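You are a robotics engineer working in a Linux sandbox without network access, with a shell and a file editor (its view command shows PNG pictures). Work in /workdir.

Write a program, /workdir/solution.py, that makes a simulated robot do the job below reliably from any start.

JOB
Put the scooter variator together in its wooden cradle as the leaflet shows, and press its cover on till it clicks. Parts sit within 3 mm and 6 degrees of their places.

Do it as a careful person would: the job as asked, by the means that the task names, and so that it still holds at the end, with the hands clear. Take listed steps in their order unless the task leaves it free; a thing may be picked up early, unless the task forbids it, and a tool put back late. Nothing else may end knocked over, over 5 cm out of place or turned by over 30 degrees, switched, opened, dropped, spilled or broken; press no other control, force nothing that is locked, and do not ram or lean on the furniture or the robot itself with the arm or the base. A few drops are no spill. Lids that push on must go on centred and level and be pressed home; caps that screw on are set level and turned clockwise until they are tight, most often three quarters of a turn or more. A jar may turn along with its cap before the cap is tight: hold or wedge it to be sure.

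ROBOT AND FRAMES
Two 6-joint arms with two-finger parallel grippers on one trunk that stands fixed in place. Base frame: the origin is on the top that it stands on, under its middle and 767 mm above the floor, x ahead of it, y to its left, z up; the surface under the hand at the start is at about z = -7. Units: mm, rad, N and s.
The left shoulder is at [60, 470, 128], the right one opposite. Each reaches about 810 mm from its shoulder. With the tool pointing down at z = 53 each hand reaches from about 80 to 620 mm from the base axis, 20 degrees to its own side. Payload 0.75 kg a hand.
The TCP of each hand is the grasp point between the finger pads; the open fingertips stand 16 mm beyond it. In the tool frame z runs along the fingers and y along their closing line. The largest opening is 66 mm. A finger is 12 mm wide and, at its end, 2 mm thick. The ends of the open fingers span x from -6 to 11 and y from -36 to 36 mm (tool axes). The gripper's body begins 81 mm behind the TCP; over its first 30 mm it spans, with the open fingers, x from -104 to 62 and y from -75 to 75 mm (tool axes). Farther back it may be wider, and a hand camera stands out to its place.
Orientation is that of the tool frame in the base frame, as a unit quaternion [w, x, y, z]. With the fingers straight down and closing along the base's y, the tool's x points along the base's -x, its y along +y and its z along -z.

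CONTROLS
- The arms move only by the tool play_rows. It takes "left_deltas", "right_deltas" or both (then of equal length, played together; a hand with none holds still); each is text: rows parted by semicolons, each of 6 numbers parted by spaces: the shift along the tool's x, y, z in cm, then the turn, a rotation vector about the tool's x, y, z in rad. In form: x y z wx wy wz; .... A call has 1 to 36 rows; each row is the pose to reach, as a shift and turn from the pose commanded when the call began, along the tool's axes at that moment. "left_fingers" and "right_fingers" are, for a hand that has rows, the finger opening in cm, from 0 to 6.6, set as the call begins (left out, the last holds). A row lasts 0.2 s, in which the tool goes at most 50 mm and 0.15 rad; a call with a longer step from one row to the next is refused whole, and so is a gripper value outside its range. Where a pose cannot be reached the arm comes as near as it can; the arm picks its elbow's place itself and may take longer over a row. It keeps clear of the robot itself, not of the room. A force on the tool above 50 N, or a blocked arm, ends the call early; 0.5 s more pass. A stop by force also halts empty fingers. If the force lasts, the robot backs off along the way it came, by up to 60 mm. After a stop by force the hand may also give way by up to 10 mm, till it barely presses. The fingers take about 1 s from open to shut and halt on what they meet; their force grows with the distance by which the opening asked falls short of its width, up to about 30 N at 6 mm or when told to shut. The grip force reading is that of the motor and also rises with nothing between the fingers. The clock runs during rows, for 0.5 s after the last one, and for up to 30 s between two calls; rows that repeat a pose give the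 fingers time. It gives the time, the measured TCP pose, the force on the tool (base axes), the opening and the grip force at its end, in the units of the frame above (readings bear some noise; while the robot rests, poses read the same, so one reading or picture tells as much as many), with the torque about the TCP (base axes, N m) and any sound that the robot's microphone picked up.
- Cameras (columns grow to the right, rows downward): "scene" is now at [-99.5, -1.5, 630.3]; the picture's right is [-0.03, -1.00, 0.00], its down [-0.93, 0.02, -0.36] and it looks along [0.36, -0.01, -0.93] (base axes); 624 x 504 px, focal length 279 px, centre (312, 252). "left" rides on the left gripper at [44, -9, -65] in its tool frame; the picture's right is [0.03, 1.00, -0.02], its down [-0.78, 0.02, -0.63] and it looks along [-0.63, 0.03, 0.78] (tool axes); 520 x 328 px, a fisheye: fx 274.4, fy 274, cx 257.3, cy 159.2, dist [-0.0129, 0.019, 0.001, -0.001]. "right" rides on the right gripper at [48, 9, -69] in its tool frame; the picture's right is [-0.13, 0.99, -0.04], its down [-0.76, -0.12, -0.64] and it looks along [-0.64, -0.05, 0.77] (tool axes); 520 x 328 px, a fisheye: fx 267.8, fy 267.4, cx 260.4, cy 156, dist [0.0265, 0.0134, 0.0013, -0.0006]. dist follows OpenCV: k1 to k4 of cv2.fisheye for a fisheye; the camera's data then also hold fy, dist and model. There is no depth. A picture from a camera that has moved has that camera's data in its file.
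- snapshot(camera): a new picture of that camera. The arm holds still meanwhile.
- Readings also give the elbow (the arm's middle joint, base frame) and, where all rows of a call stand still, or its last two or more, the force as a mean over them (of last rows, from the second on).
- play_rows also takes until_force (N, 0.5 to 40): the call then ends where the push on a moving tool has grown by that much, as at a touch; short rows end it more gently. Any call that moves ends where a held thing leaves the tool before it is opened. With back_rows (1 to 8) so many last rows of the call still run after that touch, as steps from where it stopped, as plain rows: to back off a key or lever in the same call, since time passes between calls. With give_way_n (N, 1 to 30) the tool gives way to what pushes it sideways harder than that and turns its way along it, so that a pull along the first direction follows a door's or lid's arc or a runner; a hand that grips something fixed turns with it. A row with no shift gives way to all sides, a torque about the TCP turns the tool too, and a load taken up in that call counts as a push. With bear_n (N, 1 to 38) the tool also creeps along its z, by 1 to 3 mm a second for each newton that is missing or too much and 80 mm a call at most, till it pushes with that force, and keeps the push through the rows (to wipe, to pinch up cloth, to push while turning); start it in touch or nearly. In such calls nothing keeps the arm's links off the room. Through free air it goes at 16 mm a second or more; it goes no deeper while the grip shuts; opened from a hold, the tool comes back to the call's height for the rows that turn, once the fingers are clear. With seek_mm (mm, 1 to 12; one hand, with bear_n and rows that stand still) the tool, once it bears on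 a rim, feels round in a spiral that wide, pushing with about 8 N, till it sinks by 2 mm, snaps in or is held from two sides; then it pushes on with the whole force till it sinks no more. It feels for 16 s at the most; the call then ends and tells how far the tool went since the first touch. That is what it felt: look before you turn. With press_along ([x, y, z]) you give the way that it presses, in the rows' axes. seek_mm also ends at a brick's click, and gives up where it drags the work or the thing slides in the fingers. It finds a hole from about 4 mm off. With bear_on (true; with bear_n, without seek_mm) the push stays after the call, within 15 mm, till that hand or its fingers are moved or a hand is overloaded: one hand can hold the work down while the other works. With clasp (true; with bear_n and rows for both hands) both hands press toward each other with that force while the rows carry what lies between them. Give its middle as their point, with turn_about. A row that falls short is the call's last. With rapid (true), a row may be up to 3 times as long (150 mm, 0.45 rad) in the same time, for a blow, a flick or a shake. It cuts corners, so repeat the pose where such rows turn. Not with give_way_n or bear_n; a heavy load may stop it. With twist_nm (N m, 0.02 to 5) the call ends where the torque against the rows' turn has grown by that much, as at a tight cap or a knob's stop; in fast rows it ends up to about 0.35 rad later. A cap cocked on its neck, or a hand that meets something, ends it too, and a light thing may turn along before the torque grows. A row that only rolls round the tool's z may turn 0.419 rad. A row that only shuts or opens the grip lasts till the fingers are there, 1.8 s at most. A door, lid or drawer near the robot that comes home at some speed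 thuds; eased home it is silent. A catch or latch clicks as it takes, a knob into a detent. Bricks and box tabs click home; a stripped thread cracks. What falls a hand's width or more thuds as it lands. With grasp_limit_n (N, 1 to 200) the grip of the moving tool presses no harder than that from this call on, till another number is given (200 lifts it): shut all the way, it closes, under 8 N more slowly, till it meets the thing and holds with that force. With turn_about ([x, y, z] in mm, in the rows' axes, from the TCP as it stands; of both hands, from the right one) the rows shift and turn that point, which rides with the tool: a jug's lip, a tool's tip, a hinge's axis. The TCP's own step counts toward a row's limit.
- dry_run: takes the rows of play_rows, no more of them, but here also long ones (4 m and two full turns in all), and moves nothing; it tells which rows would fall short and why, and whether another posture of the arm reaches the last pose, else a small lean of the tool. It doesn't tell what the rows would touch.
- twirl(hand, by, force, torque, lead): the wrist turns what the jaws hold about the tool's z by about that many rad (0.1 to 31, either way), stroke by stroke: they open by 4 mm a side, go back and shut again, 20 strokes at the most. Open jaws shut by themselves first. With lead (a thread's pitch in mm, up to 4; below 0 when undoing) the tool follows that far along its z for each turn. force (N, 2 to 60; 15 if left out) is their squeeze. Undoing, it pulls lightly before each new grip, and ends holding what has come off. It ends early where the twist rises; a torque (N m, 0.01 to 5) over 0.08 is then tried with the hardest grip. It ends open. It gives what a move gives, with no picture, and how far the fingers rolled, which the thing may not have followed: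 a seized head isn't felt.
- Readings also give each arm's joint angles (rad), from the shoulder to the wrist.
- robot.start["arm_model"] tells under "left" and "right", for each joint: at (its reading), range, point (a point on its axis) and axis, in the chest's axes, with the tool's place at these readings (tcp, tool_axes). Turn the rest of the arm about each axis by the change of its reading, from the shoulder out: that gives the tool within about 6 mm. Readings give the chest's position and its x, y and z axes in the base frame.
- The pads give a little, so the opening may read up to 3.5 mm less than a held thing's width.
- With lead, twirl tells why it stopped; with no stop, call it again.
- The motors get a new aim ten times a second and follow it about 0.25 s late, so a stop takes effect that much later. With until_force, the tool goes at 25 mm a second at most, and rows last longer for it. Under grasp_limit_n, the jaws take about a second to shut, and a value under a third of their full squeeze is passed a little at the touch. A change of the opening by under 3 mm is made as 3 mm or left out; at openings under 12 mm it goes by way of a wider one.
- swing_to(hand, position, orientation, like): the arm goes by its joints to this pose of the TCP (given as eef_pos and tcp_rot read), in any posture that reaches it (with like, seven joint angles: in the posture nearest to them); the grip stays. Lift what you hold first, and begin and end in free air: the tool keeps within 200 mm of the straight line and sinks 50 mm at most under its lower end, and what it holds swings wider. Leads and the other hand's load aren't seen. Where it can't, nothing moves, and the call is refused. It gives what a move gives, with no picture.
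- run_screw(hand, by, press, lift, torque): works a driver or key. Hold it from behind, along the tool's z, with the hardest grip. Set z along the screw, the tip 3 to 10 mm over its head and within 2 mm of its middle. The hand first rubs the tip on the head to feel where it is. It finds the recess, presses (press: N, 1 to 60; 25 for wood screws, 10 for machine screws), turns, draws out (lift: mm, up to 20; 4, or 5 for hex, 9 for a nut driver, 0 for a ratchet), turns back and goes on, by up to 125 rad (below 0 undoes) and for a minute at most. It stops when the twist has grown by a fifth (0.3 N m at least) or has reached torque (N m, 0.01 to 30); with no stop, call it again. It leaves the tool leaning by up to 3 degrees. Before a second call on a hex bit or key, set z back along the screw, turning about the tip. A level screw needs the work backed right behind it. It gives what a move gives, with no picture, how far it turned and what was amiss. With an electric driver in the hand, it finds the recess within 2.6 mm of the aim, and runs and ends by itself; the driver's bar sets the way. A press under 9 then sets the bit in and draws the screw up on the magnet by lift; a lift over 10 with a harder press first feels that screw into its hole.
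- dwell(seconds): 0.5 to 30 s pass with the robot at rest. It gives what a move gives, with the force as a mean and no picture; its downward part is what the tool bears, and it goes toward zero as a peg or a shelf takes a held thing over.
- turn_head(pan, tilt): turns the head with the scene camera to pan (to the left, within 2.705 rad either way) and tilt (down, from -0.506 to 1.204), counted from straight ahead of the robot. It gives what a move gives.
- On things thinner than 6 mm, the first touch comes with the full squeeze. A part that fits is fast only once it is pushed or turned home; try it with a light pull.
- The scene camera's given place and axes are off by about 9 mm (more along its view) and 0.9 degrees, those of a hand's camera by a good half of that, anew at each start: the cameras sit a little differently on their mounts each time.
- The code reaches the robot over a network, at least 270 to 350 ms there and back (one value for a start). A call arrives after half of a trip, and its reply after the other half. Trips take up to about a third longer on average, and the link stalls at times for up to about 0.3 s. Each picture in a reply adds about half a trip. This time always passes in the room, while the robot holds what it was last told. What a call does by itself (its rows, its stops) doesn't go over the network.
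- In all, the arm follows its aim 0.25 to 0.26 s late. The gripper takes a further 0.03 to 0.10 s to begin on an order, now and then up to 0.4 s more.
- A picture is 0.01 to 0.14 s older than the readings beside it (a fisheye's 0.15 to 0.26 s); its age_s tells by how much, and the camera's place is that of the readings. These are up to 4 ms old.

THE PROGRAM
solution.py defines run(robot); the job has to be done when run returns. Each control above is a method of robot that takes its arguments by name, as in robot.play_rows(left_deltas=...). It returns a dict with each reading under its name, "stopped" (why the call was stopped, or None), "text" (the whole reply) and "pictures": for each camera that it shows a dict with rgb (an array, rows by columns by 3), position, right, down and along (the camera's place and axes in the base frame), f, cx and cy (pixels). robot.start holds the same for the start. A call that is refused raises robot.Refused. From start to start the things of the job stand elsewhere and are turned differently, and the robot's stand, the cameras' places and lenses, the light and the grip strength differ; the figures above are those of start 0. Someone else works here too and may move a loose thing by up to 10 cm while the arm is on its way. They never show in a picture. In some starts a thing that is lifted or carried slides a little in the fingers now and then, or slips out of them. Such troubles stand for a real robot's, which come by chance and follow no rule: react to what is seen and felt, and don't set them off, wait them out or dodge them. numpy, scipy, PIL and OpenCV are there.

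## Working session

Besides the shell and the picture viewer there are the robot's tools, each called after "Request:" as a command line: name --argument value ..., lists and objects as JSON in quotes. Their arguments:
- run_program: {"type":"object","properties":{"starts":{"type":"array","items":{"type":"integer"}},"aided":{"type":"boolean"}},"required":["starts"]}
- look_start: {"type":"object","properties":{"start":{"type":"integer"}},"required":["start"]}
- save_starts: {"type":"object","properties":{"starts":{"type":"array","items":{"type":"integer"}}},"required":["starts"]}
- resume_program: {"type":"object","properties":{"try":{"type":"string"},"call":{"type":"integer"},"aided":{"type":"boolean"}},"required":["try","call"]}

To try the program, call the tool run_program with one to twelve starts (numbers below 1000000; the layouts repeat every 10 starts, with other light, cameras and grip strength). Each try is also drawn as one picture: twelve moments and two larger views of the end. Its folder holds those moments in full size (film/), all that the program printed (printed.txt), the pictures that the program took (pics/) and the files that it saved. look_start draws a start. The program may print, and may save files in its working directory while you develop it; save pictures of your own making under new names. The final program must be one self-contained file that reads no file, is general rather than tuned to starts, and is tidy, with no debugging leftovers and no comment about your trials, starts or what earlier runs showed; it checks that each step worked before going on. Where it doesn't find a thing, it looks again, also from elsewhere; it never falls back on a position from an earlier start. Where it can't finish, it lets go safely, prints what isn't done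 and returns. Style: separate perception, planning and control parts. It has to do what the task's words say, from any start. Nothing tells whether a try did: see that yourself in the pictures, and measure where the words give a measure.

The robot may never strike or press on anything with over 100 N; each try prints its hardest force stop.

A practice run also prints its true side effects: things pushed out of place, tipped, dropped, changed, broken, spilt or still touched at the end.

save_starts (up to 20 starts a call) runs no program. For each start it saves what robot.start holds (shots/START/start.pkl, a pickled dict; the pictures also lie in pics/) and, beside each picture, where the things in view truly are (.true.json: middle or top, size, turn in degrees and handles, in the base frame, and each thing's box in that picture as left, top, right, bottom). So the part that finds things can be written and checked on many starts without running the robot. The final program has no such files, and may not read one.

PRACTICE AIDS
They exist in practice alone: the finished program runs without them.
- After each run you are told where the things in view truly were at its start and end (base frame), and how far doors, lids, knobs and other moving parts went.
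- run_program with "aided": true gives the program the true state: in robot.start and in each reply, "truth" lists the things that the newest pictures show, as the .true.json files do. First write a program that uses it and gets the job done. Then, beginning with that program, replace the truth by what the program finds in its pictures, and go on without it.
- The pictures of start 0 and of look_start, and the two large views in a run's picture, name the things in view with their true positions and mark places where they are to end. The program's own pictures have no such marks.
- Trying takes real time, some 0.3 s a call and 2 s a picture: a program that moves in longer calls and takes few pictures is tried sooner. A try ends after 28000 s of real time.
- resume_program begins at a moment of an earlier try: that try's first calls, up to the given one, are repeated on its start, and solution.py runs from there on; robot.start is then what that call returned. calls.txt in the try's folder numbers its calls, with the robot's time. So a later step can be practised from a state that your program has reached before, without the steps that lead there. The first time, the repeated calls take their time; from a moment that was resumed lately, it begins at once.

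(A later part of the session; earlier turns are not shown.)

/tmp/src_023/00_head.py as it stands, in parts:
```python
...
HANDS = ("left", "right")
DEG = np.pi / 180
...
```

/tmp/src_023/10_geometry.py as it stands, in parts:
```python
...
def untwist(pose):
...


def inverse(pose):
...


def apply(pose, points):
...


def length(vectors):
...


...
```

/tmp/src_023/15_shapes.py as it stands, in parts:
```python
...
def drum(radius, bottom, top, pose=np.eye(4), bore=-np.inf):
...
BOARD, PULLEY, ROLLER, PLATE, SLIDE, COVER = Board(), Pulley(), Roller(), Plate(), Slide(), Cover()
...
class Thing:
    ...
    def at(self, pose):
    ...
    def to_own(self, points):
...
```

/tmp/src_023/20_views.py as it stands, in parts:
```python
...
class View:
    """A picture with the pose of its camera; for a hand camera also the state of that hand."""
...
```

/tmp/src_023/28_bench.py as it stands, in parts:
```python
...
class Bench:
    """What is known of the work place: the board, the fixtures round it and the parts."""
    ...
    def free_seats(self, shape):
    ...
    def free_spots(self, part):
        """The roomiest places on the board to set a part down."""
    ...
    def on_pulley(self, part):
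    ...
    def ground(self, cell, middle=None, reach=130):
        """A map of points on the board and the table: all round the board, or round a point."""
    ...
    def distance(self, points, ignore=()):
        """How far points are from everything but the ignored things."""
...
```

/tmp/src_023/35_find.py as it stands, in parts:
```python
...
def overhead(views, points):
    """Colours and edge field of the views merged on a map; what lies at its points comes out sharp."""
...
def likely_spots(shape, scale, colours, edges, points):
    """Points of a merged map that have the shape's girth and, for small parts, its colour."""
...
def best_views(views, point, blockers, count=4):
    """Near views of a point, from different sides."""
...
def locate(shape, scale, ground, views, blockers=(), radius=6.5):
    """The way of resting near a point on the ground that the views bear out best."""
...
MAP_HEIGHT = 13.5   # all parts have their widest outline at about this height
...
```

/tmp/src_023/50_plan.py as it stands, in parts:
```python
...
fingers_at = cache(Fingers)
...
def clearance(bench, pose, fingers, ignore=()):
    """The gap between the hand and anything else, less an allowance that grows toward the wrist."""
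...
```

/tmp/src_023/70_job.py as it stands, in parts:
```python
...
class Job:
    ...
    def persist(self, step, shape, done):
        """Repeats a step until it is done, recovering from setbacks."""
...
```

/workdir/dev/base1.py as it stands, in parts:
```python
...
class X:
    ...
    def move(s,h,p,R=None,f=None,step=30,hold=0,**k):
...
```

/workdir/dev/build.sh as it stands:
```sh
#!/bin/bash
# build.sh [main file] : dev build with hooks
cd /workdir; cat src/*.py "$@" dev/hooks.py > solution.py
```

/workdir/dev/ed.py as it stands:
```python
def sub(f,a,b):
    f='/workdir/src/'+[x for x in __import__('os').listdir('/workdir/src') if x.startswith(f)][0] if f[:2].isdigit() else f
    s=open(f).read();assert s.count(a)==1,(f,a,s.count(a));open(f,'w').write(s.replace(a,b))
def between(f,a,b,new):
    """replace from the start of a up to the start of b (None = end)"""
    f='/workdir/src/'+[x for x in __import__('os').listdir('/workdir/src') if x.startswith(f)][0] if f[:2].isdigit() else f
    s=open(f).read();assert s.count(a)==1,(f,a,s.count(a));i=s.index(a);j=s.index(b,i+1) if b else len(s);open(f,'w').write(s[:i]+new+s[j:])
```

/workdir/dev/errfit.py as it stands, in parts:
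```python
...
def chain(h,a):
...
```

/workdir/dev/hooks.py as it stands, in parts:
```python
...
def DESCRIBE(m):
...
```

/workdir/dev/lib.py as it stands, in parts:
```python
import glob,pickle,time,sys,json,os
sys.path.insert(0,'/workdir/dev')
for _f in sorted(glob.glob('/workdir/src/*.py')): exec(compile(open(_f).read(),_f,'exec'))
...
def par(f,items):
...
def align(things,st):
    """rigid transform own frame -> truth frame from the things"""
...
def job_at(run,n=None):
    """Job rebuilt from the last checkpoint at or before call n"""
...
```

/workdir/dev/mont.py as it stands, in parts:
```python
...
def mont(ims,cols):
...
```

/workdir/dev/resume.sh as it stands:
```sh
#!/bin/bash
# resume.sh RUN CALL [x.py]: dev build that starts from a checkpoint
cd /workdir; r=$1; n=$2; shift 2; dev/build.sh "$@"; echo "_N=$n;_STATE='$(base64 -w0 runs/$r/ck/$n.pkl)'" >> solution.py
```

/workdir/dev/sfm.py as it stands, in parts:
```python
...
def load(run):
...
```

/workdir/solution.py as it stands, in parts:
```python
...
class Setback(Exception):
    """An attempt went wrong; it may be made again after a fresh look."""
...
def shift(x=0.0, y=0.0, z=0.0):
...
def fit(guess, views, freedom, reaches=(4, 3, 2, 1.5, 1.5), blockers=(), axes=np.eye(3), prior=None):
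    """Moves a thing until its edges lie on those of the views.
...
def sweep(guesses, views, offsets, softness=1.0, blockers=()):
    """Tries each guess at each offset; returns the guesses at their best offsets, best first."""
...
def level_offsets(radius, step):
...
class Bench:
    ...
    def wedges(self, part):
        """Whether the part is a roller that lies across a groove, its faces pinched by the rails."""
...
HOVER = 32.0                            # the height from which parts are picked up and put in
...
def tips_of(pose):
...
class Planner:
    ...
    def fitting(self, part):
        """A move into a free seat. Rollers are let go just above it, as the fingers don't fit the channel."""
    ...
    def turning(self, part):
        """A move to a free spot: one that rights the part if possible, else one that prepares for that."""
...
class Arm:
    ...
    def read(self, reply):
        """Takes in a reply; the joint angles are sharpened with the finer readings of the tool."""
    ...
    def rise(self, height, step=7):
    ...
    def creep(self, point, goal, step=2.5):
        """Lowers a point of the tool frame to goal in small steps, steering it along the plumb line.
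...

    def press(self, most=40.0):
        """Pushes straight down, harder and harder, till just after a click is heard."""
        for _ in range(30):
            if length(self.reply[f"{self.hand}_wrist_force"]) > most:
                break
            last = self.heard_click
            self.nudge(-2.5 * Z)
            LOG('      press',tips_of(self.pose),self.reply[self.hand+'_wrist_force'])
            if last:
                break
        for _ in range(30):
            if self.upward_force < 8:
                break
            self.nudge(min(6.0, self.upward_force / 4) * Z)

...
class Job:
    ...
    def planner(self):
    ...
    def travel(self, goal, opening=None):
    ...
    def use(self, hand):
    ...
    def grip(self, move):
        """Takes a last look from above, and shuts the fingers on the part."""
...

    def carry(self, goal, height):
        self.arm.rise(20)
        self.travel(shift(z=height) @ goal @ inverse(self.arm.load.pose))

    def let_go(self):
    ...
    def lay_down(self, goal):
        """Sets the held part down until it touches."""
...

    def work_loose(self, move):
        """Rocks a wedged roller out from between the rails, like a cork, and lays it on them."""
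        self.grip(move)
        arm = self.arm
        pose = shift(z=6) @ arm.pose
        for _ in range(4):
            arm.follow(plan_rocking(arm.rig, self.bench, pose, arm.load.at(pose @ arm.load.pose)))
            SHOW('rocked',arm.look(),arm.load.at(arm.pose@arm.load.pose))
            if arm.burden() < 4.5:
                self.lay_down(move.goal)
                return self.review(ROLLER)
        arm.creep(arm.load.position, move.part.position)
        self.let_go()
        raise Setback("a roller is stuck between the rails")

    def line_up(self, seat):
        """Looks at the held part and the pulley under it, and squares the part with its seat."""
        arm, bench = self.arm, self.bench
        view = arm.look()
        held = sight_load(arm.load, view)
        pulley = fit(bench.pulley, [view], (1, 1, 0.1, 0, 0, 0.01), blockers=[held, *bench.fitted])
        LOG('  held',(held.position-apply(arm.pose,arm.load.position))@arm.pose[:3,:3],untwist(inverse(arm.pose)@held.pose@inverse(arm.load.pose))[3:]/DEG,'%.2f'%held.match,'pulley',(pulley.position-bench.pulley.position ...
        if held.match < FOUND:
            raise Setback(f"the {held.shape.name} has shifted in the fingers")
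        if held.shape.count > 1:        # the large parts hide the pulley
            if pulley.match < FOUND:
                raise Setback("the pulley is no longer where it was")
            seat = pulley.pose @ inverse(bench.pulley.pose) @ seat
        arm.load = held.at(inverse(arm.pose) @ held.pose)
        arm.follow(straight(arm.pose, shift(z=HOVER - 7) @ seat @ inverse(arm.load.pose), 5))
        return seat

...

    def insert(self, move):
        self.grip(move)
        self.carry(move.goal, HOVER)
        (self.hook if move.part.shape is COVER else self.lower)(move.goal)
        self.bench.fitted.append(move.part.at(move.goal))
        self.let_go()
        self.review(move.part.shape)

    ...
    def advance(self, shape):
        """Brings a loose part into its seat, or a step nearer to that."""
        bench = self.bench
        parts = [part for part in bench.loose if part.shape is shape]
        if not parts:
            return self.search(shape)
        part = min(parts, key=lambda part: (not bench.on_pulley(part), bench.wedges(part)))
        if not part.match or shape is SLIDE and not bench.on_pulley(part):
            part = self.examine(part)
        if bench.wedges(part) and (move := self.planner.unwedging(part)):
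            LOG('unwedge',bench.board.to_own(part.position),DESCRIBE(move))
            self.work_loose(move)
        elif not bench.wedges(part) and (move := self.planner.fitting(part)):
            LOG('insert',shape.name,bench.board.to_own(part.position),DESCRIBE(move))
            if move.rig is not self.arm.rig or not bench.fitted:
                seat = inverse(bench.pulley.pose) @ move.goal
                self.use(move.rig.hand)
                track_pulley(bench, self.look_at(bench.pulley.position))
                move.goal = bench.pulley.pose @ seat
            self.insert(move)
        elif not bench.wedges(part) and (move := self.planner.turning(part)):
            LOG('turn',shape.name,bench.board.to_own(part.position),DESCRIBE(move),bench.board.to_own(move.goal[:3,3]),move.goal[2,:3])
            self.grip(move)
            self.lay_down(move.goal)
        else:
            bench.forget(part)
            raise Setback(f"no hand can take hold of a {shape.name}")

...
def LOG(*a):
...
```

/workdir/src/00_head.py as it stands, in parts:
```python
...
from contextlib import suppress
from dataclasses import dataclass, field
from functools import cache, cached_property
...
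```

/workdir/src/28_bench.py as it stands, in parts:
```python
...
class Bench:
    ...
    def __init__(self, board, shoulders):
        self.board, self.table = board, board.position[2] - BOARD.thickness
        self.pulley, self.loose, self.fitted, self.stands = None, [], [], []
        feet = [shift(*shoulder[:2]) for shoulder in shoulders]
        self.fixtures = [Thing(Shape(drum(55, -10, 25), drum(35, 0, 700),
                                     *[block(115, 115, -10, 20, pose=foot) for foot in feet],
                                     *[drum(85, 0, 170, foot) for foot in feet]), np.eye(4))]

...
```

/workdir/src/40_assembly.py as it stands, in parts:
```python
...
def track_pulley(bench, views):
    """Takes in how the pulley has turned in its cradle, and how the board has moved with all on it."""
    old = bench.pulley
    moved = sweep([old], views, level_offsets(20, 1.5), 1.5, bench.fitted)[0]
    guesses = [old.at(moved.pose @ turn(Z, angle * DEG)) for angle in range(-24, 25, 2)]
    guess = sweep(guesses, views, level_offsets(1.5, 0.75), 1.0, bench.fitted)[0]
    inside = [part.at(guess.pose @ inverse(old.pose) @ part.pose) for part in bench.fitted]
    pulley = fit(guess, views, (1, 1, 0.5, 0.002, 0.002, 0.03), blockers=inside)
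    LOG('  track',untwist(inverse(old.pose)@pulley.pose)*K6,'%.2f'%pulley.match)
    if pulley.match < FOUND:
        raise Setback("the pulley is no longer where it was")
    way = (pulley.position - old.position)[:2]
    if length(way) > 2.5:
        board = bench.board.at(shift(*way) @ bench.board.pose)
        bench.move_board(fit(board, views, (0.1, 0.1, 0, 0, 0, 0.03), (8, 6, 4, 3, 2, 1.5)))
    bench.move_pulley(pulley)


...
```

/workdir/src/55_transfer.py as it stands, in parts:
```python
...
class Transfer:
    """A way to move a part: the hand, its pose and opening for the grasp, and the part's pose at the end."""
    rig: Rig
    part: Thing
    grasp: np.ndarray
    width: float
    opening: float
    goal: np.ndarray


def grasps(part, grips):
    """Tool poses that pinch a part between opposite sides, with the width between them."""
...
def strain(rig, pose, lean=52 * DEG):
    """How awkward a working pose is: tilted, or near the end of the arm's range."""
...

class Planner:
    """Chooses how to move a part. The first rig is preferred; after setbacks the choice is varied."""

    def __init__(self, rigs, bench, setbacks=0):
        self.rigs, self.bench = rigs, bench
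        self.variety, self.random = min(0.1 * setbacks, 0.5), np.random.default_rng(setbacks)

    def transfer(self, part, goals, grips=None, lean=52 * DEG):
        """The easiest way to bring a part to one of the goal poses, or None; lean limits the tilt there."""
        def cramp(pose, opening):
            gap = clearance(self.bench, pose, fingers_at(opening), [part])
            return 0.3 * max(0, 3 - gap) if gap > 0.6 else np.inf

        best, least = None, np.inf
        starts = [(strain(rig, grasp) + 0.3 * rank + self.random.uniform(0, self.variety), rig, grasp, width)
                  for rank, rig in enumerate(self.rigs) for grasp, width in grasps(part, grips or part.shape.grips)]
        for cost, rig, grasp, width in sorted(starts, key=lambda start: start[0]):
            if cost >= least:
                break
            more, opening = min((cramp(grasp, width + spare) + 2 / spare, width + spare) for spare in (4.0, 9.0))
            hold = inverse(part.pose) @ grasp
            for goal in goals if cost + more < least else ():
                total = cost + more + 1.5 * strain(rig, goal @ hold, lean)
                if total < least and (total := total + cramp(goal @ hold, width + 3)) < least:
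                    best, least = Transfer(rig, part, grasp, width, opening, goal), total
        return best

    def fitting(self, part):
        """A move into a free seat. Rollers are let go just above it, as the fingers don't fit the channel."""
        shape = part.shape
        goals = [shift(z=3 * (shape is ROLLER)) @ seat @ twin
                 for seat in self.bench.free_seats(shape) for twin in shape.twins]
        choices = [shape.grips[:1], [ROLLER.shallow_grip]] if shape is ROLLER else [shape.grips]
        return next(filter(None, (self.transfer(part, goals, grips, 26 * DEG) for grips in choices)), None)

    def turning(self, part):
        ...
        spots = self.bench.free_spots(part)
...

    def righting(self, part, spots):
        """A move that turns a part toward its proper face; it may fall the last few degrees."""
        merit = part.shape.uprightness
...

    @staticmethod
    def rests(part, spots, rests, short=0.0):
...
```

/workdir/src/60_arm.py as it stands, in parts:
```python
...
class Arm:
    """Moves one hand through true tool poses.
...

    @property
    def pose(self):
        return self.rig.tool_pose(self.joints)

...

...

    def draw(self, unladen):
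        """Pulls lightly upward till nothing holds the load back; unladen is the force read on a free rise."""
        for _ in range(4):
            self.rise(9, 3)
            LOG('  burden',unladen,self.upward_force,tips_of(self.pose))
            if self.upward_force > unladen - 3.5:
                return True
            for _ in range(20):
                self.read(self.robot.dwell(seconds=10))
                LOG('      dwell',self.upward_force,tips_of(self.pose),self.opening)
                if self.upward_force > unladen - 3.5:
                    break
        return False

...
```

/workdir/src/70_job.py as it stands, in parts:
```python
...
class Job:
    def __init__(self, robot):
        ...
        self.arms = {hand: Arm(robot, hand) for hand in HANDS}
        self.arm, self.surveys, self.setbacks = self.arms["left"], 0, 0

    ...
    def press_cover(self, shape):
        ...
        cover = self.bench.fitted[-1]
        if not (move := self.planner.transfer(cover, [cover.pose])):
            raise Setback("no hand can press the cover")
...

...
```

```bash
cd /workdir && dev/sum.sh 023 | cut -c1-170 | head -120
```

```text
== runs/023_start71 prepared 11 scale 0.997 [531 920] end; cpu 60
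[328 589]   held [-0.46  0.03  0.06] [-0.38  3.55 -0.31] 0.53 pulley [ 0.08 -0.35] -0.04 0.82
[517 894] !! snap after  [-3.4, -6.3, 24.4
== runs/023_start72 prepared 11 scale 1.007 [519 901] end; cpu 59
[69 161] SETBACK the roller is no longer where it was
[83 191]   looked round; missing 0
[507 877] !! snap after  [-0.2, -0.8, 11.2
== runs/023_start73 prepared 10 scale 1.045 [1154 2364] end; cpu 315
[479 866]     seen r 37.78 a 0.9 z 8.80 yaw -178.6 tilt 1.8 0.48 False
[543 1004]     seen r 37.42 a 119.6 z 8.31 yaw -238.8 tilt 29.4 0.58 False
[557 1035]   held [ 0.27 -0.31  0.14] [-0.24 -1.84  0.72] 0.23 pulley [0.09 0.02] -0.58 0.71
[557 1035] SETBACK the slide piece has shifted in the fingers
[572 1063]     seen r 39.50 a -5.0 z 15.13 yaw -143.1 tilt 70.4 0.41 False
[579 1094]   looked round; missing 1
[633 1199]   down left 13.8 r 37.00 a 120.6 z 16.61 yaw -236.9 tilt 0.4
[789 1522] !! play_rows None ["left hand out of reach, approached as far as the arm can: row 1 (row 1: the arm would meet the robot's body; short by 4
[790 1523] SETBACK the left arm stopped: a pose was out of reach
[804 1560]   looked round; missing 0
[814 1587] !! play_rows None ["left hand out of reach, approached as far as the arm can: row 2 (row 2: the arm would meet the robot's body; short by 3
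[815 1588] SETBACK the left arm stopped: a pose was out of reach
[829 1626]   looked round; missing 0
[839 1653] !! play_rows None ["left hand out of reach, approached as far as the arm can: row 3 (row 3: the arm would meet the robot's body; short by 4
[840 1654] SETBACK the left arm stopped: a pose was out of reach
[937 1899]   held [1.71 0.07 0.61] [-0.56 10.33 -0.14] 0.72 pulley [0.1  0.42] 0.01 0.69
== runs/023_start74 prepared 11 scale 1.021 [607 1064] end; cpu 74
[248 439]   burden -4.3 3.7
[322 568] !! play_rows stopped in row 6 (right hand): the held thing left the tool; the commanded pose is now the measured one ['stopped in row 6 (rig
[323 569] SETBACK the right arm stopped: stopped in row 6 (right hand): the held thing left the tool; the commanded pose is now the measured one
[337 594]   looked round; missing 0
[380 673] SETBACK the slide piece is no longer where it was
[394 710]   looked round; missing 0
[595 1041] ! snap after  [1.0, -1.8, 5.0
== runs/023_start75 prepared 11 scale 1.029 [540 911] end; cpu 56
[251 430]   burden -4.5 3.4
[405 694]   held [ 0.54 -0.1   0.24] [-0.56  3.16 -0.39] 0.58 pulley [ 0.21 -0.23] -0.60 0.80
[528 887] !! snap after  [-0.5, 0.0, 5.9
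== runs/023_start76 prepared 11 scale 1.017 [586 930] end; cpu 61
[79 170]   held [0.44 0.04 0.81] [-0.49 -0.07  0.31] 0.84 pulley [ 0.4  -0.49] 0.08 0.85
[247 426]   burden -5.8 3.2
[491 798]     seen r 0.54 a -27.9 z -1.98 yaw -0.0 tilt 2.0 0.61 False
[504 816]   held [ 0.53 -0.99  0.16] [ 2.43  0.89 -0.06] 0.81 pulley [0.01 0.04] -0.00 0.01
[528 846]     seen r 0.63 a -142.8 z -1.98 yaw -0.1 tilt 4.2 0.80 False
[576 910] !! snap after 2.11  0.   -0.11 -0.15
== runs/023_start77 prepared 11 scale 1.017 [559 1628] end; cpu 6128
[210 374] !! play_rows stopped in row 19 (left hand): the held thing left the tool; the commanded pose is now the measured one ['stopped in row 19 (le
[211 375] SETBACK the left arm stopped: stopped in row 19 (left hand): the held thing left the tool; the commanded pose is now the measured one
[219 393]     seen r 24.07 a -29.5 z -6.88 yaw 62.5 tilt -13.6 0.53 False
[219 393] SETBACK no hand can take hold of a roller
[226 436]     seen r 22.20 a 87.2 z 2.04 yaw -176.6 tilt -24.0 0.51 False
[235 449] SETBACK the fingers missed the roller
[243 466]     seen r 24.51 a -89.7 z -6.26 yaw 0.2 tilt -15.6 0.51 False
[243 466] SETBACK no hand can take hold of a roller
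[250 509] SETBACK no hand can take hold of a roller
[354 1075] SETBACK the fingers missed the roller
[380 1128] !! play_rows stopped in row 3 (left hand): the held thing left the tool; the commanded pose is now the measured one ['stopped in row 3 (lef
[381 1129] SETBACK the left arm stopped: stopped in row 3 (left hand): the held thing left the tool; the commanded pose is now the measured one
[395 1162]   looked round; missing 1
[406 1180] !! play_rows stopped in row 19 (left hand): the held thing left the tool; the commanded pose is now the measured one ['stopped in row 19 (l
[407 1181] SETBACK the left arm stopped: stopped in row 19 (left hand): the held thing left the tool; the commanded pose is now the measured one
[421 1217]   looked round; missing 0
[431 1234] SETBACK the fingers missed the roller
[445 1265]   looked round; missing 1
== runs/023_start78 prepared 11 scale 1.010 [529 905] end; cpu 58
[246 435]   burden -5.2 3.3
[515 877] !! snap after  [0.5, -0.2, 16.6
== runs/023_start79 prepared 11 scale 1.027 [514 906] end; cpu 56
[501 878] !! snap after  [0.3, -1.1, 18.7
== runs/023_start80 prepared 11 scale 1.000 [607 989] end; cpu 63
[592 959] !! snap after  [-1.3, -5.1, 21.7
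```

```bash
cd /workdir && cat > /tmp/e1.py <<'E'
import sys;sys.path.insert(0,'/workdir/dev')
from ed import *
between('60','    def draw(self, unladen):','    def press(',
'''    def draw(self, unladen):
        """Pulls lightly upward till nothing holds the load back; unladen is the force read on a free rise."""
        self.rise(9, 3)
        for _ in range(40):
            LOG('  burden',unladen,self.upward_force,tips_of(self.pose),self.opening)
            if self.upward_force > unladen - 3.5:
                self.rise(6, 3)
                if self.upward_force > unladen - 3.5:
                    return True
            self.read(self.robot.dwell(seconds=10))
        return False

''')
between('70','    def work_loose(','    def line_up(','')
sub('70','''    def carry(self, goal, height):''','''    def pick_up(self, move):
        """Grips a part; if the rails pinch it, a light and steady pull draws it out."""
        if not self.bench.wedges(move.part):
            return self.grip(move)
        self.use(move.rig.hand)
        self.travel(shift(z=HOVER - 9) @ move.grasp, move.opening)
        self.arm.rise(9, 3)
        unladen = self.arm.upward_force
        self.grip(move)
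        if not self.arm.draw(unladen):
            self.arm.creep(self.arm.load.position, move.part.position)
            self.let_go()
            raise Setback("a roller is stuck between the rails")

    def carry(self, goal, height):''')
sub('70','''    def insert(self, move):
        self.grip(move)''','''    def insert(self, move):
        self.pick_up(move)''')
between('70','        if bench.wedges(part) and (move','            LOG(\'insert\'','        if move := self.planner.fitting(part):\n')
sub('70','elif not bench.wedges(part) and (move := self.planner.turning(part)):','elif move := self.planner.turning(part):')
sub('70','''            self.grip(move)
            self.lay_down(move.goal)''','''            self.pick_up(move)
            self.lay_down(move.goal)''')
sub('70','''        pulley = fit(bench.pulley, [view], (1, 1, 0.1, 0, 0, 0.01), blockers=[held, *bench.fitted])
''','''        pulley = sweep([bench.pulley], [view], level_offsets(6, 1), 1.0, [held, *bench.fitted])[0]
        pulley = fit(pulley, [view], (1, 1, 0.1, 0, 0, 0.01), blockers=[held, *bench.fitted])
''')
E
python3 /tmp/e1.py && dev/build.sh && python3 -c "import ast;ast.parse(open('solution.py').read())" && grep -n "CHECKPOINT\|unwedge" runs/023_start7[4-8]/log.txt | grep -B1 unwedge | cut -c1-140 | head -20; dev/resume.sh 023_start77 199
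```

```text
runs/023_start74/log.txt:150:[232 402] CHECKPOINT
runs/023_start74/log.txt:151:[232 402] unwedge [ -0.23 162.36   9.89] left yaw 5 pitch 0 room 0.64 -> yaw -85 pitch 0 room 0.64 w 17.7/26.7
--
runs/023_start75/log.txt:151:[235 394] CHECKPOINT
runs/023_start75/log.txt:152:[235 394] unwedge [ -0.41 115.18   9.54] left yaw -1 pitch 0 room 0.76 -> yaw 89 pitch 0 room 0.62 w 17.8/26.8
--
runs/023_start76/log.txt:150:[232 386] CHECKPOINT
runs/023_start76/log.txt:151:[232 386] unwedge [-57.69 114.61   9.53] left yaw 5 pitch 0 room 0.62 -> yaw -85 pitch 0 room 0.62 w 17.6/26.6
--
runs/023_start77/log.txt:119:[199 353] CHECKPOINT
runs/023_start77/log.txt:120:[199 353] unwedge [ -0.31 162.89  10.29] left yaw 7 pitch 0 room 0.71 -> yaw -83 pitch 0 room 0.71 w 17.6/26.6
--
runs/023_start77/log.txt:324:[395 1162] CHECKPOINT
runs/023_start77/log.txt:325:[395 1162] unwedge [-57.84 162.7    9.92] left yaw 7 pitch 0 room 0.68 -> yaw -83 pitch -0 room 0.68 w 17.6/26.
--
runs/023_start77/log.txt:365:[445 1265] CHECKPOINT
runs/023_start77/log.txt:366:[445 1265] unwedge [ -0.56 162.61   9.66] left yaw -175 pitch 0 room 0.70 -> yaw -85 pitch -0 room 0.70 w 17.6/
--
runs/023_start78/log.txt:148:[231 400] CHECKPOINT
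runs/023_start78/log.txt:149:[231 400] unwedge [-57.77 161.87   9.67] left yaw 8 pitch -0 room 0.64 -> yaw -82 pitch -0 room 0.65 w 17.5/26.
```

```bash
cd /workdir && cat > dev/x7.py <<'E'

def _asm(self):
    self.persist(self.advance, ROLLER, lambda: not self.bench.free_seats(ROLLER) or self.setbacks>2)
Job.assemble=_asm
E
dev/resume.sh 023_start77 199 dev/x7.py
```

```text
(no output)
```

Request:
resume_program --try "023_start77" --call 199 --aided true

```text
start 77: the program ran to its end; ended at 672 s after 95 calls; force stops 0; side effects: none; picture: runs/034_start77/film.png
truly, at the start (base frame, mm): yellow roller middle [203.0, 176.0, 13.0], turned 96.0 degrees; yellow roller middle [347.0, 271.0, 13.0], turned 113.0 degrees; yellow roller middle [209.0, 127.0, 13.0], turned -175.0 degrees; yellow roller middle [158.0, 254.0, 13.0], turned 146.0 degrees; yellow roller middle [261.0, 183.0, 13.0], turned 98.0 degrees; yellow roller middle [267.0, 134.0, 13.0], turned 4.0 degrees; ramp plate middle [252.0, -115.0, 20.0], turned -98.0 degrees; slide piece middle [363.0, 322.0, 0.0], turned -46.0 degrees; slide piece middle [233.0, 239.0, 12.0], turned 162.0 degrees; slide piece middle [197.0, 223.0, 12.0], turned -173.0 degrees; variator cover middle [355.0, -181.0, 19.0], turned -77.0 degrees; variator pulley middle [281.0, 19.0, 26.0], turned -83.0 degrees; blue parts board middle [281.0, 19.0, 6.0], turned -83.0 degrees; variator leaflet middle [508.0, 39.0, 125.0], turned -82.0 degrees; rag middle [306.0, -417.0, 11.0], its own corners [[300.0, -406.0, 3.0], [334.0, -428.0, -6.0], [463.0, -383.0, -6.0], [233.0, -344.0, -1.0]], 45% lying open
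truly, at the end (base frame, mm): yellow roller middle [274.0, 47.0, 27.0], turned 98.0 degrees; yellow roller middle [254.0, 32.0, 27.0], turned 158.0 degrees; yellow roller middle [297.0, 37.0, 27.0], turned 38.0 degrees; yellow roller middle [281.0, -3.0, 27.0], turned -82.0 degrees; yellow roller middle [257.0, 6.0, 27.0], turned -144.0 degrees; yellow roller middle [301.0, 12.0, 27.0], turned -23.0 degrees; ramp plate middle [251.0, -113.0, 20.0], turned -97.0 degrees; slide piece middle [228.0, 241.0, 12.0], turned 162.0 degrees; slide piece middle [193.0, 225.0, 12.0], turned -173.0 degrees; variator cover middle [353.0, -178.0, 19.0], turned -76.0 degrees; rag middle [306.0, -417.0, 11.0], its own corners [[300.0, -406.0, 3.0], [334.0, -428.0, -6.0], [463.0, -383.0, -6.0], [233.0, -344.0, -1.0]], 45% lying open
The variator is together, and its cover has clicked.
```

```bash
cd /workdir && grep -v creep runs/034*/log.txt | cut -c1-150 | grep -v seen
```

```text
[199 0] CHECKPOINT
[199 0] insert roller [ -0.31 162.89  10.29] left yaw -83 pitch 0 room 0.72 -> yaw -143 pitch -12 room 0.64 w 13.8/22.8
[203 364]   hover [ 0.16 -0.2   0.12 -0.   -0.01  0.34] 0.90
[211 374]   grip -0.7 [-0.22  0.19  0.97 -0.12 -0.01  0.16]
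[212 376]   burden -4.4 -14.6 [257.83 184.05  20.21] 13.1
[213 387]   burden -4.4 -14.2 [257.67 184.31  20.11] 13.1
[214 398]   burden -4.4 -14.6 [257.59 184.49  20.13] 13.1
[215 409]   burden -4.4 -13.6 [257.53 184.56  20.19] 13.1
[216 420]   burden -4.4 -12.0 [257.67 184.38  20.81] 13.1
[217 430]   burden -4.4 -11.8 [257.74 184.38  20.81] 13.1
[218 441]   burden -4.4 -12.8 [257.76 184.4   20.81] 13.1
[219 452]   burden -4.4 -12.4 [257.76 184.4   20.81] 13.1
[220 463]   burden -4.4 -12.4 [257.74 184.46  20.81] 13.1
[221 474]   burden -4.4 -3.9 [258.96 183.04  26.6 ] 13.1
[225 481]   held [-0.09 -0.22  0.27] [ 0.01  0.   -0.89] 0.91 pulley [-1.83  1.11] 0.39 0.86
[236 494]   down left -0.3 r 25.67 a 144.8 z -6.31 yaw -30.0 tilt 0.4
[245 506]   track [ 0.47  2.33 -0.12  0.04 -0.02  0.3 ] 0.84
[245 506]   review 5 truth (r24.2 a-152 z-8 y-150 t90) (r25.0 a89 z-8 y90 t90) (r24.3 a-29 z-8 y-30 t90) (r25.0 a-91 z-8 y-92 t90) (r25.6 a31 z-8 y29 
[245 506] CHECKPOINT
[245 506] insert roller [-57.84 162.7    9.92] left yaw -83 pitch 8 room 0.88 -> yaw -82 pitch 8 room 0.61 w 13.8/22.8
[249 517]   hover [ 1.58  2.53  0.06 -0.    0.    0.12] 0.92
[257 526]   grip -0.7 [-0.    0.02  1.13 -0.06 -0.    0.05]
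[258 528]   burden -4.5 -13.9 [199.54 177.55  19.13] 13.1
[259 539]   burden -4.5 -13.8 [199.35 177.81  19.28] 13.1
[260 550]   burden -4.5 -13.3 [199.24 177.93  19.3 ] 13.1
[261 561]   burden -4.5 -12.6 [199.23 178.09  19.38] 13.1
[262 572]   burden -4.5 -13.3 [199.14 178.06  19.45] 13.1
[263 583]   burden -4.5 -13.6 [199.14 178.06  19.45] 13.1
[264 594]   burden -4.5 -13.4 [199.23 178.02  19.52] 13.1
[265 604]   burden -4.5 -13.0 [199.24 178.01  19.59] 13.1
[266 615]   burden -4.5 -13.3 [199.16 178.01  19.58] 13.1
[267 626]   burden -4.5 -5.1 [199.8  176.42  24.28] 13.1
[271 632]   held [-0.34 -0.1   0.2 ] [-0.01  0.01 -0.09] 0.91 pulley [-0.73  1.  ] -0.13 0.80
[283 646]   down left -0.9 r 26.04 a 31.9 z -6.94 yaw 29.6 tilt 0.1
[292 660]   track [ 0.51  1.22  0.06  0.04 -0.01  0.2 ] 0.84
[292 660]   review 6 truth (r25.2 a149 z-8 y150 t90) (r25.1 a-151 z-8 y-150 t90) (r25.0 a89 z-8 y90 t90) (r25.3 a-29 z-8 y-30 t90) (r25.6 a-89 z-8 y-9
[292 660] CHECKPOINT
[294 671] end; cpu 4
```

```bash
cd /workdir && cat > /tmp/e2.py <<'E'
import sys;sys.path.insert(0,'/workdir/dev')
from ed import *
sub('40','if length(way) > 2.5:','if length(way) > 1.0:')
sub('28','drum(85, 0, 170, foot)','drum(105, 0, 170, foot)')
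between('55','class Planner:','    def righting(','''class Planner:
    """Chooses how to move a part. The first rig is preferred; grasps like those of failed moves are avoided."""

    def __init__(self, rigs, bench, failed=()):
        self.rigs, self.bench, self.failed = rigs, bench, failed
        self.holds = cache(self.holds)

    def cramp(self, part, pose, opening):
        """How little room the fingers have at a pose."""
        gap = clearance(self.bench, pose, fingers_at(opening), [part, *self.lifted])
        return 0.3 * max(0, 3 - gap) if gap > 0.6 else np.inf

    def mistrust(self, rig, grasp):
        misses = [untwist(inverse(move.grasp) @ grasp) for move in self.failed if move.rig is rig]
        count = sum(length(miss[:3]) < 15 and length(miss[3:]) < 20 * DEG for miss in misses)
        return count if count < 2 else np.inf

    def holds(self, part, grips):
        """The ways to take hold of a part, each with its cost, the easiest first."""
        found = []
        for grasp, width in grasps(part, grips):
            costs = [strain(rig, grasp) + 0.3 * rank + self.mistrust(rig, grasp) for rank, rig in enumerate(self.rigs)]
            if min(costs) < np.inf:
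                more, opening = min((self.cramp(part, grasp, width + spare) + 2 / spare, width + spare)
                                    for spare in (4.0, 9.0))
                found += [(cost + more, Transfer(rig, part, grasp, width, opening))
                          for cost, rig in zip(costs, self.rigs) if cost + more < np.inf]
        return sorted(found, key=lambda hold: hold[0])

''')
E
sed -n 1,5p /dev/null; grep -n "grips\|shallow" src/*.py
```

```text
src/15_shapes.py:155:    grips = [(Y, 2 * half, -2.5), *[(turn(Y, angle * DEG)[:3, 0], 17.3, 3.0) for angle in range(0, 180, 36)]]
src/15_shapes.py:156:    shallow_grip = (Y, 2 * half, -4.5)
src/15_shapes.py:187:    pinch, grips = 7.4, [(pose[:3, 0], 26.2, 1.4) for pose in spun(180, 15, shift())]
src/15_shapes.py:220:    pinch, grips = 2.9, [(Y, 2 * half_y, 1.4), (X, 2 * half_x, 1.4), (Z, 2 * half_z, 1.4)]
src/15_shapes.py:256:    pinch, grips = 23.2, [(pose[:3, 0], 36.0, 1.4) for pose in spun(180, 15, shift())]
src/55_transfer.py:12:def grasps(part, grips):
src/55_transfer.py:14:    for (axis, width, depth), side, pitch in itertools.product(grips, (1, -1), range(-40, 49, 8)):
src/55_transfer.py:41:    def transfer(self, part, goals, grips=None, lean=52 * DEG):
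src/55_transfer.py:49:                  for rank, rig in enumerate(self.rigs) for grasp, width in grasps(part, grips or part.shape.grips)]
src/55_transfer.py:66:        choices = [shape.grips[:1], [ROLLER.shallow_grip]] if shape is ROLLER else [shape.grips]
src/55_transfer.py:67:        return next(filter(None, (self.transfer(part, goals, grips, 26 * DEG) for grips in choices)), None)
```

```bash
cd /workdir && cat > /tmp/e2.py <<'E'
import sys;sys.path.insert(0,'/workdir/dev')
from ed import *
sub('40','if length(way) > 2.5:','if length(way) > 1.0:')
sub('28','drum(85, 0, 170, foot)','drum(105, 0, 170, foot)')
sub('00','from dataclasses import dataclass, field','from dataclasses import dataclass, replace')
sub('55','    goal: np.ndarray\n','    goal: np.ndarray = None\n')
between('55','class Planner:','    @staticmethod','''class Planner:
    """Chooses how to move one part. The first rig is preferred, and grasps that have failed are avoided."""

    def __init__(self, part, rigs, bench, failed=()):
        self.part, self.rigs, self.bench, self.failed = part, rigs, bench, failed

    def cramp(self, pose, opening):
        """How little room the hand has at a pose."""
        gap = clearance(self.bench, pose, fingers_at(opening), [self.part])
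        return 0.3 * max(0, 3 - gap) if gap > 0.6 else np.inf

    def mistrust(self, rig, grasp):
        misses = [untwist(inverse(move.grasp) @ grasp) for move in self.failed if move.rig is rig]
        count = sum(length(miss[:3]) < 15 and length(miss[3:]) < 20 * DEG for miss in misses)
        return count / 2 if count < 2 else np.inf

    def holds(self, part, grips):
        """The ways to take hold of a part, each with its cost, the easiest first."""
        found = []
        for grasp, width in grasps(part, grips):
            costs = [strain(rig, grasp) + 0.3 * rank + self.mistrust(rig, grasp) for rank, rig in enumerate(self.rigs)]
            if min(costs) < np.inf:
                more, opening = min((self.cramp(grasp, width + spare) + 2 / spare, width + spare) for spare in (4, 9))
                found += [(cost + more, Transfer(rig, part, grasp, width, opening))
                          for cost, rig in zip(costs, self.rigs) if cost + more < np.inf]
        return sorted(found, key=lambda hold: hold[0])

    def transfer(self, holds, goals, lean=52 * DEG):
        """The easiest way from one of the holds to one of the goal poses, or None; lean limits the tilt there."""
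        best, least = None, np.inf
        for cost, move in holds:
            hold = inverse(move.part.pose) @ move.grasp
            for goal in goals if cost < least else ():
                total = cost + 1.5 * strain(move.rig, goal @ hold, lean)
                if total < least and (total := total + self.cramp(goal @ hold, move.width + 3)) < least:
                    best, least = replace(move, goal=goal), total
        return best

    def holding(self):
        """A move that only takes hold of the part."""
        return self.transfer(self.holds(self.part, self.part.shape.grips), [self.part.pose])

    def fitting(self, part):
        """A move into a free seat. Rollers are let go just above it, as the fingers don't fit the channel."""
        shape = part.shape
        goals = [shift(z=3 * (shape is ROLLER)) @ seat @ twin
                 for seat in self.bench.free_seats(shape) for twin in shape.twins]
        choices = [shape.grips[:1], [ROLLER.shallow_grip]] if shape is ROLLER else [shape.grips]
        moves = (self.transfer(self.holds(part, grips), goals, 26 * DEG) for grips in choices)
        return next(filter(None, moves), None)

    def turning(self, part):
        """A move to a free spot: one that rights the part if possible, else one that prepares for that."""
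        spots, holds = self.bench.free_spots(part), self.holds(part, part.shape.grips)
        if move := self.righting(part, spots):
            return move
        goals = self.rests(part, spots[:2], part.shape.rests)
        goals = np.random.default_rng(len(self.failed)).permutation(goals)[:300]
        for move in itertools.islice(filter(None, (self.transfer(holds, [goal]) for goal in goals)), 12):
            if self.fitting(part.at(move.goal)) or self.righting(part.at(move.goal), spots):
                return move
        return self.transfer(holds, goals)

    def righting(self, part, spots):
        """A move that turns a part toward its proper face; it may fall the last few degrees."""
        merit = part.shape.uprightness
        rests = [rest for rest in part.shape.rests if merit(rest) > merit(part.pose) + 0.1]
        holds = self.holds(part, part.shape.grips)
        moves = (self.transfer(holds, self.rests(part, spots, rests, short * DEG)) for short in (4, 10, 16))
        return next(filter(None, moves), None)

''')
between('70','        self.arm, self.surveys, self.setbacks =','    @property\n    def clicked','''        self.arm, self.surveys, self.setbacks, self.failed = self.arms["left"], 0, 0, []

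    def planner(self, part):
        rigs = sorted((arm.rig for arm in self.arms.values()), key=lambda rig: rig is not self.arm.rig)
        return Planner(part, rigs, self.bench, self.failed)

''')
sub('70','if move := self.planner.fitting(part):','planner = self.planner(part)\n        if move := planner.fitting(part):')
sub('70','self.planner.turning(part)','planner.turning(part)')
sub('70','self.planner.transfer(cover, [cover.pose])','self.planner(cover).holding()')
E
python3 /tmp/e2.py && cat > /tmp/t1.py <<'E'
from lib import *
job=job_at('023_start73',789);b=job.bench
print([(p.shape.name,b.board.to_own(p.position),p.pose[2,:3]) for p in b.loose])
p=[p for p in b.loose if p.shape is SLIDE][0]
for k in range(3):
    t=time.time();P=job.planner(p);m=P.fitting(p);print('fit',DESCRIBE(m),time.time()-t)
    if m: break
    m=P.turning(p);print('turn',DESCRIBE(m),time.time()-t,m and m.goal[2,:3])
    b.loose.remove(p);p=p.at(m.goal);b.loose.append(p)
job=job_at('023_start77',219);b=job.bench
for p in b.loose:
    if p.shape is ROLLER:
        t=time.time();P=job.planner(p);print(b.on_pulley(p),DESCRIBE(P.fitting(p)),time.time()-t,DESCRIBE(P.turning(p)),time.time()-t)
p=b.loose[-1] if b.loose[-1].shape is ROLLER else p
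b.loose.remove(p);p=p.at(b.board.pose@shift(50,230,0)@ROLLER.rests[-1]);b.loose.append(p)
t=time.time();P=job.planner(p);print(DESCRIBE(P.fitting(p)),time.time()-t,DESCRIBE(P.turning(p)),time.time()-t)
E
dev/py /tmp/t1.py
```

```text
[('cover', array([  62.54, -186.57,    1.12]), array([-0., -0.,  1.])), ('slide piece', array([-145.36,  250.14,   -4.54]), array([ 1.  , -0.01, -0.01]))]
fit None 0.10713386535644531
turn left yaw 46 pitch 40 room 0.42 -> yaw -150 pitch -47 room 0.76 w 15.4/24.4 0.4006059169769287 [ 0.07 -0.    1.  ]
fit left yaw 30 pitch -8 room 0.88 -> yaw -54 pitch -4 room 0.55 w 15.4/24.4 0.2099146842956543
False left yaw -83 pitch 0 room 0.72 -> yaw -142 pitch -12 room 0.65 w 13.8/22.8 0.1577601432800293 left yaw -83 pitch 24 room 0.82 -> yaw -210 pitch -12 room 0.56 w 13.8/22.8 0.8090004920959473
True None 0.18987441062927246 None 0.9332880973815918
None 0.0007884502410888672 left yaw -119 pitch 40 room 0.85 -> yaw -150 pitch -46 room 0.76 w 17.6/26.6 1.3978016376495361
```

```bash
cd /workdir && sed -i 's/^print(\[(p.shape.name/b.fixtures=Bench(b.board,[a.chain.shoulder for a in job.arms.values()]).fixtures\n&/' /tmp/t1.py && dev/py /tmp/t1.py | head -7
```

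```text
[('cover', array([  62.54, -186.57,    1.12]), array([-0., -0.,  1.])), ('slide piece', array([-145.36,  250.14,   -4.54]), array([ 1.  , -0.01, -0.01]))]
fit None 0.11113762855529785
turn left yaw -44 pitch 8 room 0.61 -> yaw 60 pitch 7 room 0.71 w 15.1/24.1 0.835984468460083 [1. 0. 0.]
fit None 0.19347715377807617
turn left yaw -210 pitch 48 room 0.54 -> yaw -150 pitch -38 room 0.82 w 15.4/24.4 0.6990416049957275 [ 0.07 -0.    1.  ]
fit left yaw 30 pitch -8 room 0.88 -> yaw -54 pitch -4 room 0.55 w 15.4/24.4 0.20969796180725098
False left yaw -83 pitch 0 room 0.72 -> yaw -142 pitch -12 room 0.65 w 13.8/22.8 0.16104745864868164 left yaw -83 pitch 24 room 0.82 -> yaw -210 pitch -12 room 0.56 w 13.8/22.8 0.8136370182037354
```

```bash
cd /workdir && cat >> dev/lib.py <<'E'
def survey2(run):
    """survey views, bench without loose parts, and true things (own frame) of a full run"""
    job=job_at(run,0);n=min(int(f[:-4]) for f in os.listdir(f'/workdir/runs/{run}/ck'))
    f=open(f'/workdir/runs/{run}/log.pkl','rb');arms={h:Arm(job.robot,h) for h in HANDS};views=[];T={}
    for i in range(n+1):
        name,k,r=pickle.load(f)
        if isinstance(r,str): continue
        for t in r.get('truth') or []:
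            if 'centre' in t: T[(t['name'],tuple(np.round(np.array(t['centre'])/4)))]=t
        if name=='snapshot':
            h=k['camera']
            if h in HANDS: views.append(View(r['pictures'][h],job.arms[h].rig,arms[h].joints,arms[h].opening))
        else:
            for a in arms.values(): a.read(r)
    b=job.bench;st={'truth':list(T.values())};A=inverse(align(b.parts,st)[0]);found=b.loose;b.loose=[]
    b.fixtures=Bench(b.board,[a.chain.shoulder for a in arms.values()]).fixtures
    return views,b,[(t['name'],apply(A,t['centre'])) for t in st['truth']],found
FULL=lambda *p:[d.split('/')[-1] for q in p for d in sorted(glob.glob('/workdir/runs/%s*'%q))]
E
cat > /tmp/t2.py <<'E'
from lib import *
def f(r):
    views,b,T,found=survey2(r);b.loose=[p for p in found if p.shape is not SLIDE]
    points=b.ground(1.25)+MAP_HEIGHT*Z;merged=overhead(views,points);sc=b.pulley.scale
    S=np.array([c for n,c in T if 'slide' in n]);out=[];k=0;t=time.time()
    for spot in likely_spots(SLIDE,sc,*merged,points):
        near=[p for p in b.parts if p.distance(spot)<70]
        if b.distance(spot[None])[0]>2 and (seeing:=best_views(views,spot,near)):
            p=locate(SLIDE,sc,spot-MAP_HEIGHT*Z,seeing,near,10);d=length((S-spot)[:,:2]).min();e=length(S-p.position).min()
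            if d<14: out.append('T%d:%.0f/%.1f/%.2f'%(k,d,e,p.match))
            elif p.match>.3: out.append('F%d:%.2f(%d)%s'%(k,p.match,len(seeing),b.board.to_own(spot)[:2].round()))
            k+=1
            if k>29: break
    return r[-2:]+' n%d t%.0f '%(k,time.time()-t)+' '.join(out)
print('\n'.join(par(f,FULL('019','021','023'))))
E
time dev/py /tmp/t2.py
```

```text
42 n22 t30 T0:3/0.6/0.73 T1:3/0.8/0.68 T2:2/0.7/0.57
46 n9 t13 T0:1/0.5/0.70 T1:1/0.6/0.73 T2:2/0.5/0.70
49 n22 t25 T0:1/0.6/0.68 T1:3/0.9/0.73 T2:3/0.6/0.57
63 n22 t26 T0:4/1.1/0.77 T1:6/0.3/0.58 T2:8/0.3/0.58 T3:1/0.2/0.48
65 n14 t15 T0:3/0.6/0.71 T1:3/1.2/0.74 T2:3/0.7/0.72 F8:0.31(4)[ -65. -101.]
69 n15 t18 T0:2/0.8/0.72 T1:1/0.6/0.71 T2:3/0.4/0.58 F5:0.33(3)[115. 359.] F7:0.33(3)[131. 357.]
70 n15 t20 T0:2/0.5/0.65 T1:3/0.5/0.36 T2:5/0.5/0.44
71 n18 t20 T0:2/0.6/0.72 T1:3/0.2/0.66 T7:4/0.3/0.51
72 n18 t21 T0:2/0.7/0.71 T1:3/0.8/0.78 T2:2/0.9/0.62
73 n30 t37 T0:8/0.8/0.61 T1:5/0.8/0.61 T2:4/1.1/0.67 T12:7/0.3/0.49 F24:0.33(4)[  6. 143.]
74 n14 t16 T0:1/0.4/0.71 T1:3/0.3/0.75 T2:2/0.6/0.49
75 n17 t22 T0:2/0.3/0.71 T1:1/0.5/0.74 T2:2/0.5/0.73 F5:0.30(2)[179. 356.] F8:0.31(4)[ -63. -101.] F11:0.35(4)[-68. 191.] F16:0.32(4)[  6. 141.]
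76 n11 t16 T0:1/0.4/0.64 T1:2/0.7/0.74 T2:3/0.5/0.69
77 n18 t20 T0:2/0.5/0.71 T1:2/0.5/0.75 T2:3/0.7/0.74 F11:0.49(4)[ 99. 253.] F13:0.62(4)[101. 230.] F15:0.55(4)[  5. 150.]
78 n22 t29 T0:2/1.0/0.71 T1:3/0.8/0.57 T2:2/0.6/0.69 F20:0.47(4)[-11. 147.]
79 n18 t21 T0:2/0.5/0.70 T1:3/0.9/0.68 T2:3/0.3/0.59
80 n13 t14 T0:2/0.6/0.70 T1:4/0.6/0.52 T2:6/0.2/0.48
real	3m23.874s
user	6m30.429s
sys	0m0.737s
```

```bash
cd /workdir && grep -h "examined" runs/0{19,21,23}*/log.txt | awk '{print $NF}' | sort -n | tr '\n' ' '; echo; grep -A1 "insert slide\|turn slide" runs/0{19,21,23}*/log.txt | grep hover | awk '{print $NF}' | sort -n | tr '\n' ' '; python3 - <<'E'
import glob,cv2,sys
sys.path.insert(0,'/workdir/dev')
from mont import mont
fs=[f for r in ('021_start70','023_start80','023_start73') for f in sorted(glob.glob('/workdir/runs/%s/show/*examined*'%r))[:4]]
cv2.imwrite('/tmp/a.png',mont([cv2.resize(cv2.imread(f),(300,300),interpolation=cv2.INTER_AREA) for f in fs],4));print([f[14:] for f in fs])
E
```

```text
0.46 0.48 0.49 0.51 0.53 0.54 0.54 0.54 0.55 0.55 0.55 0.55 0.56 0.58 0.58 0.58 0.60 0.60 0.63 0.64 0.65 0.66 0.67 0.67 0.68 0.69 0.69 0.71 0.71 0.71 0.71 0.72 0.72 0.72 0.72 0.73 0.74 0.74 0.74 0.74 0.74 0.74 0.75 0.75 0.75 0.75 0.75 0.75 0.75 0.75 0.76 0.77 0.77 0.77 0.77 0.77 0.77 0.77 0.78 0.78 0.79 0.79 0.80 0.80 0.81 0.81 0.82 0.83 
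0.02 0.48 0.54 0.54 0.56 0.58 0.60 0.60 0.61 0.63 0.65 0.65 0.66 0.69 0.70 0.70 0.70 0.72 0.74 0.74 0.75 0.76 0.77 0.77 0.77 0.78 0.78 0.78 0.79 0.79 0.79 0.80 0.80 0.81 0.82 0.82 0.83 0.83 0.83 0.84 0.84 0.84 0.84 0.86 0.86 0.86 0.86 0.87 0.87 0.88 0.88 0.88 0.88 0.88 0.88 0.88 0.89 0.89 0.89 0.90 0.92 ['021_start70/show/0318_examined.jpg', '021_start70/show/0356_examined.jpg', '021_start70/show/0387_examined.jpg', '021_start70/show/0484_examined.jpg', '023_start80/show/0315_examined.jpg', '023_start80/show/0353_examined.jpg', '023_start80/show/0382_examined.jpg', '023_start80/show/0408_examined.jpg', '023_start73/show/0316_examined.jpg', '023_start73/show/0344_examined.jpg', '023_start73/show/0383_examined.jpg', '023_start73/show/0586_examined.jpg']
```

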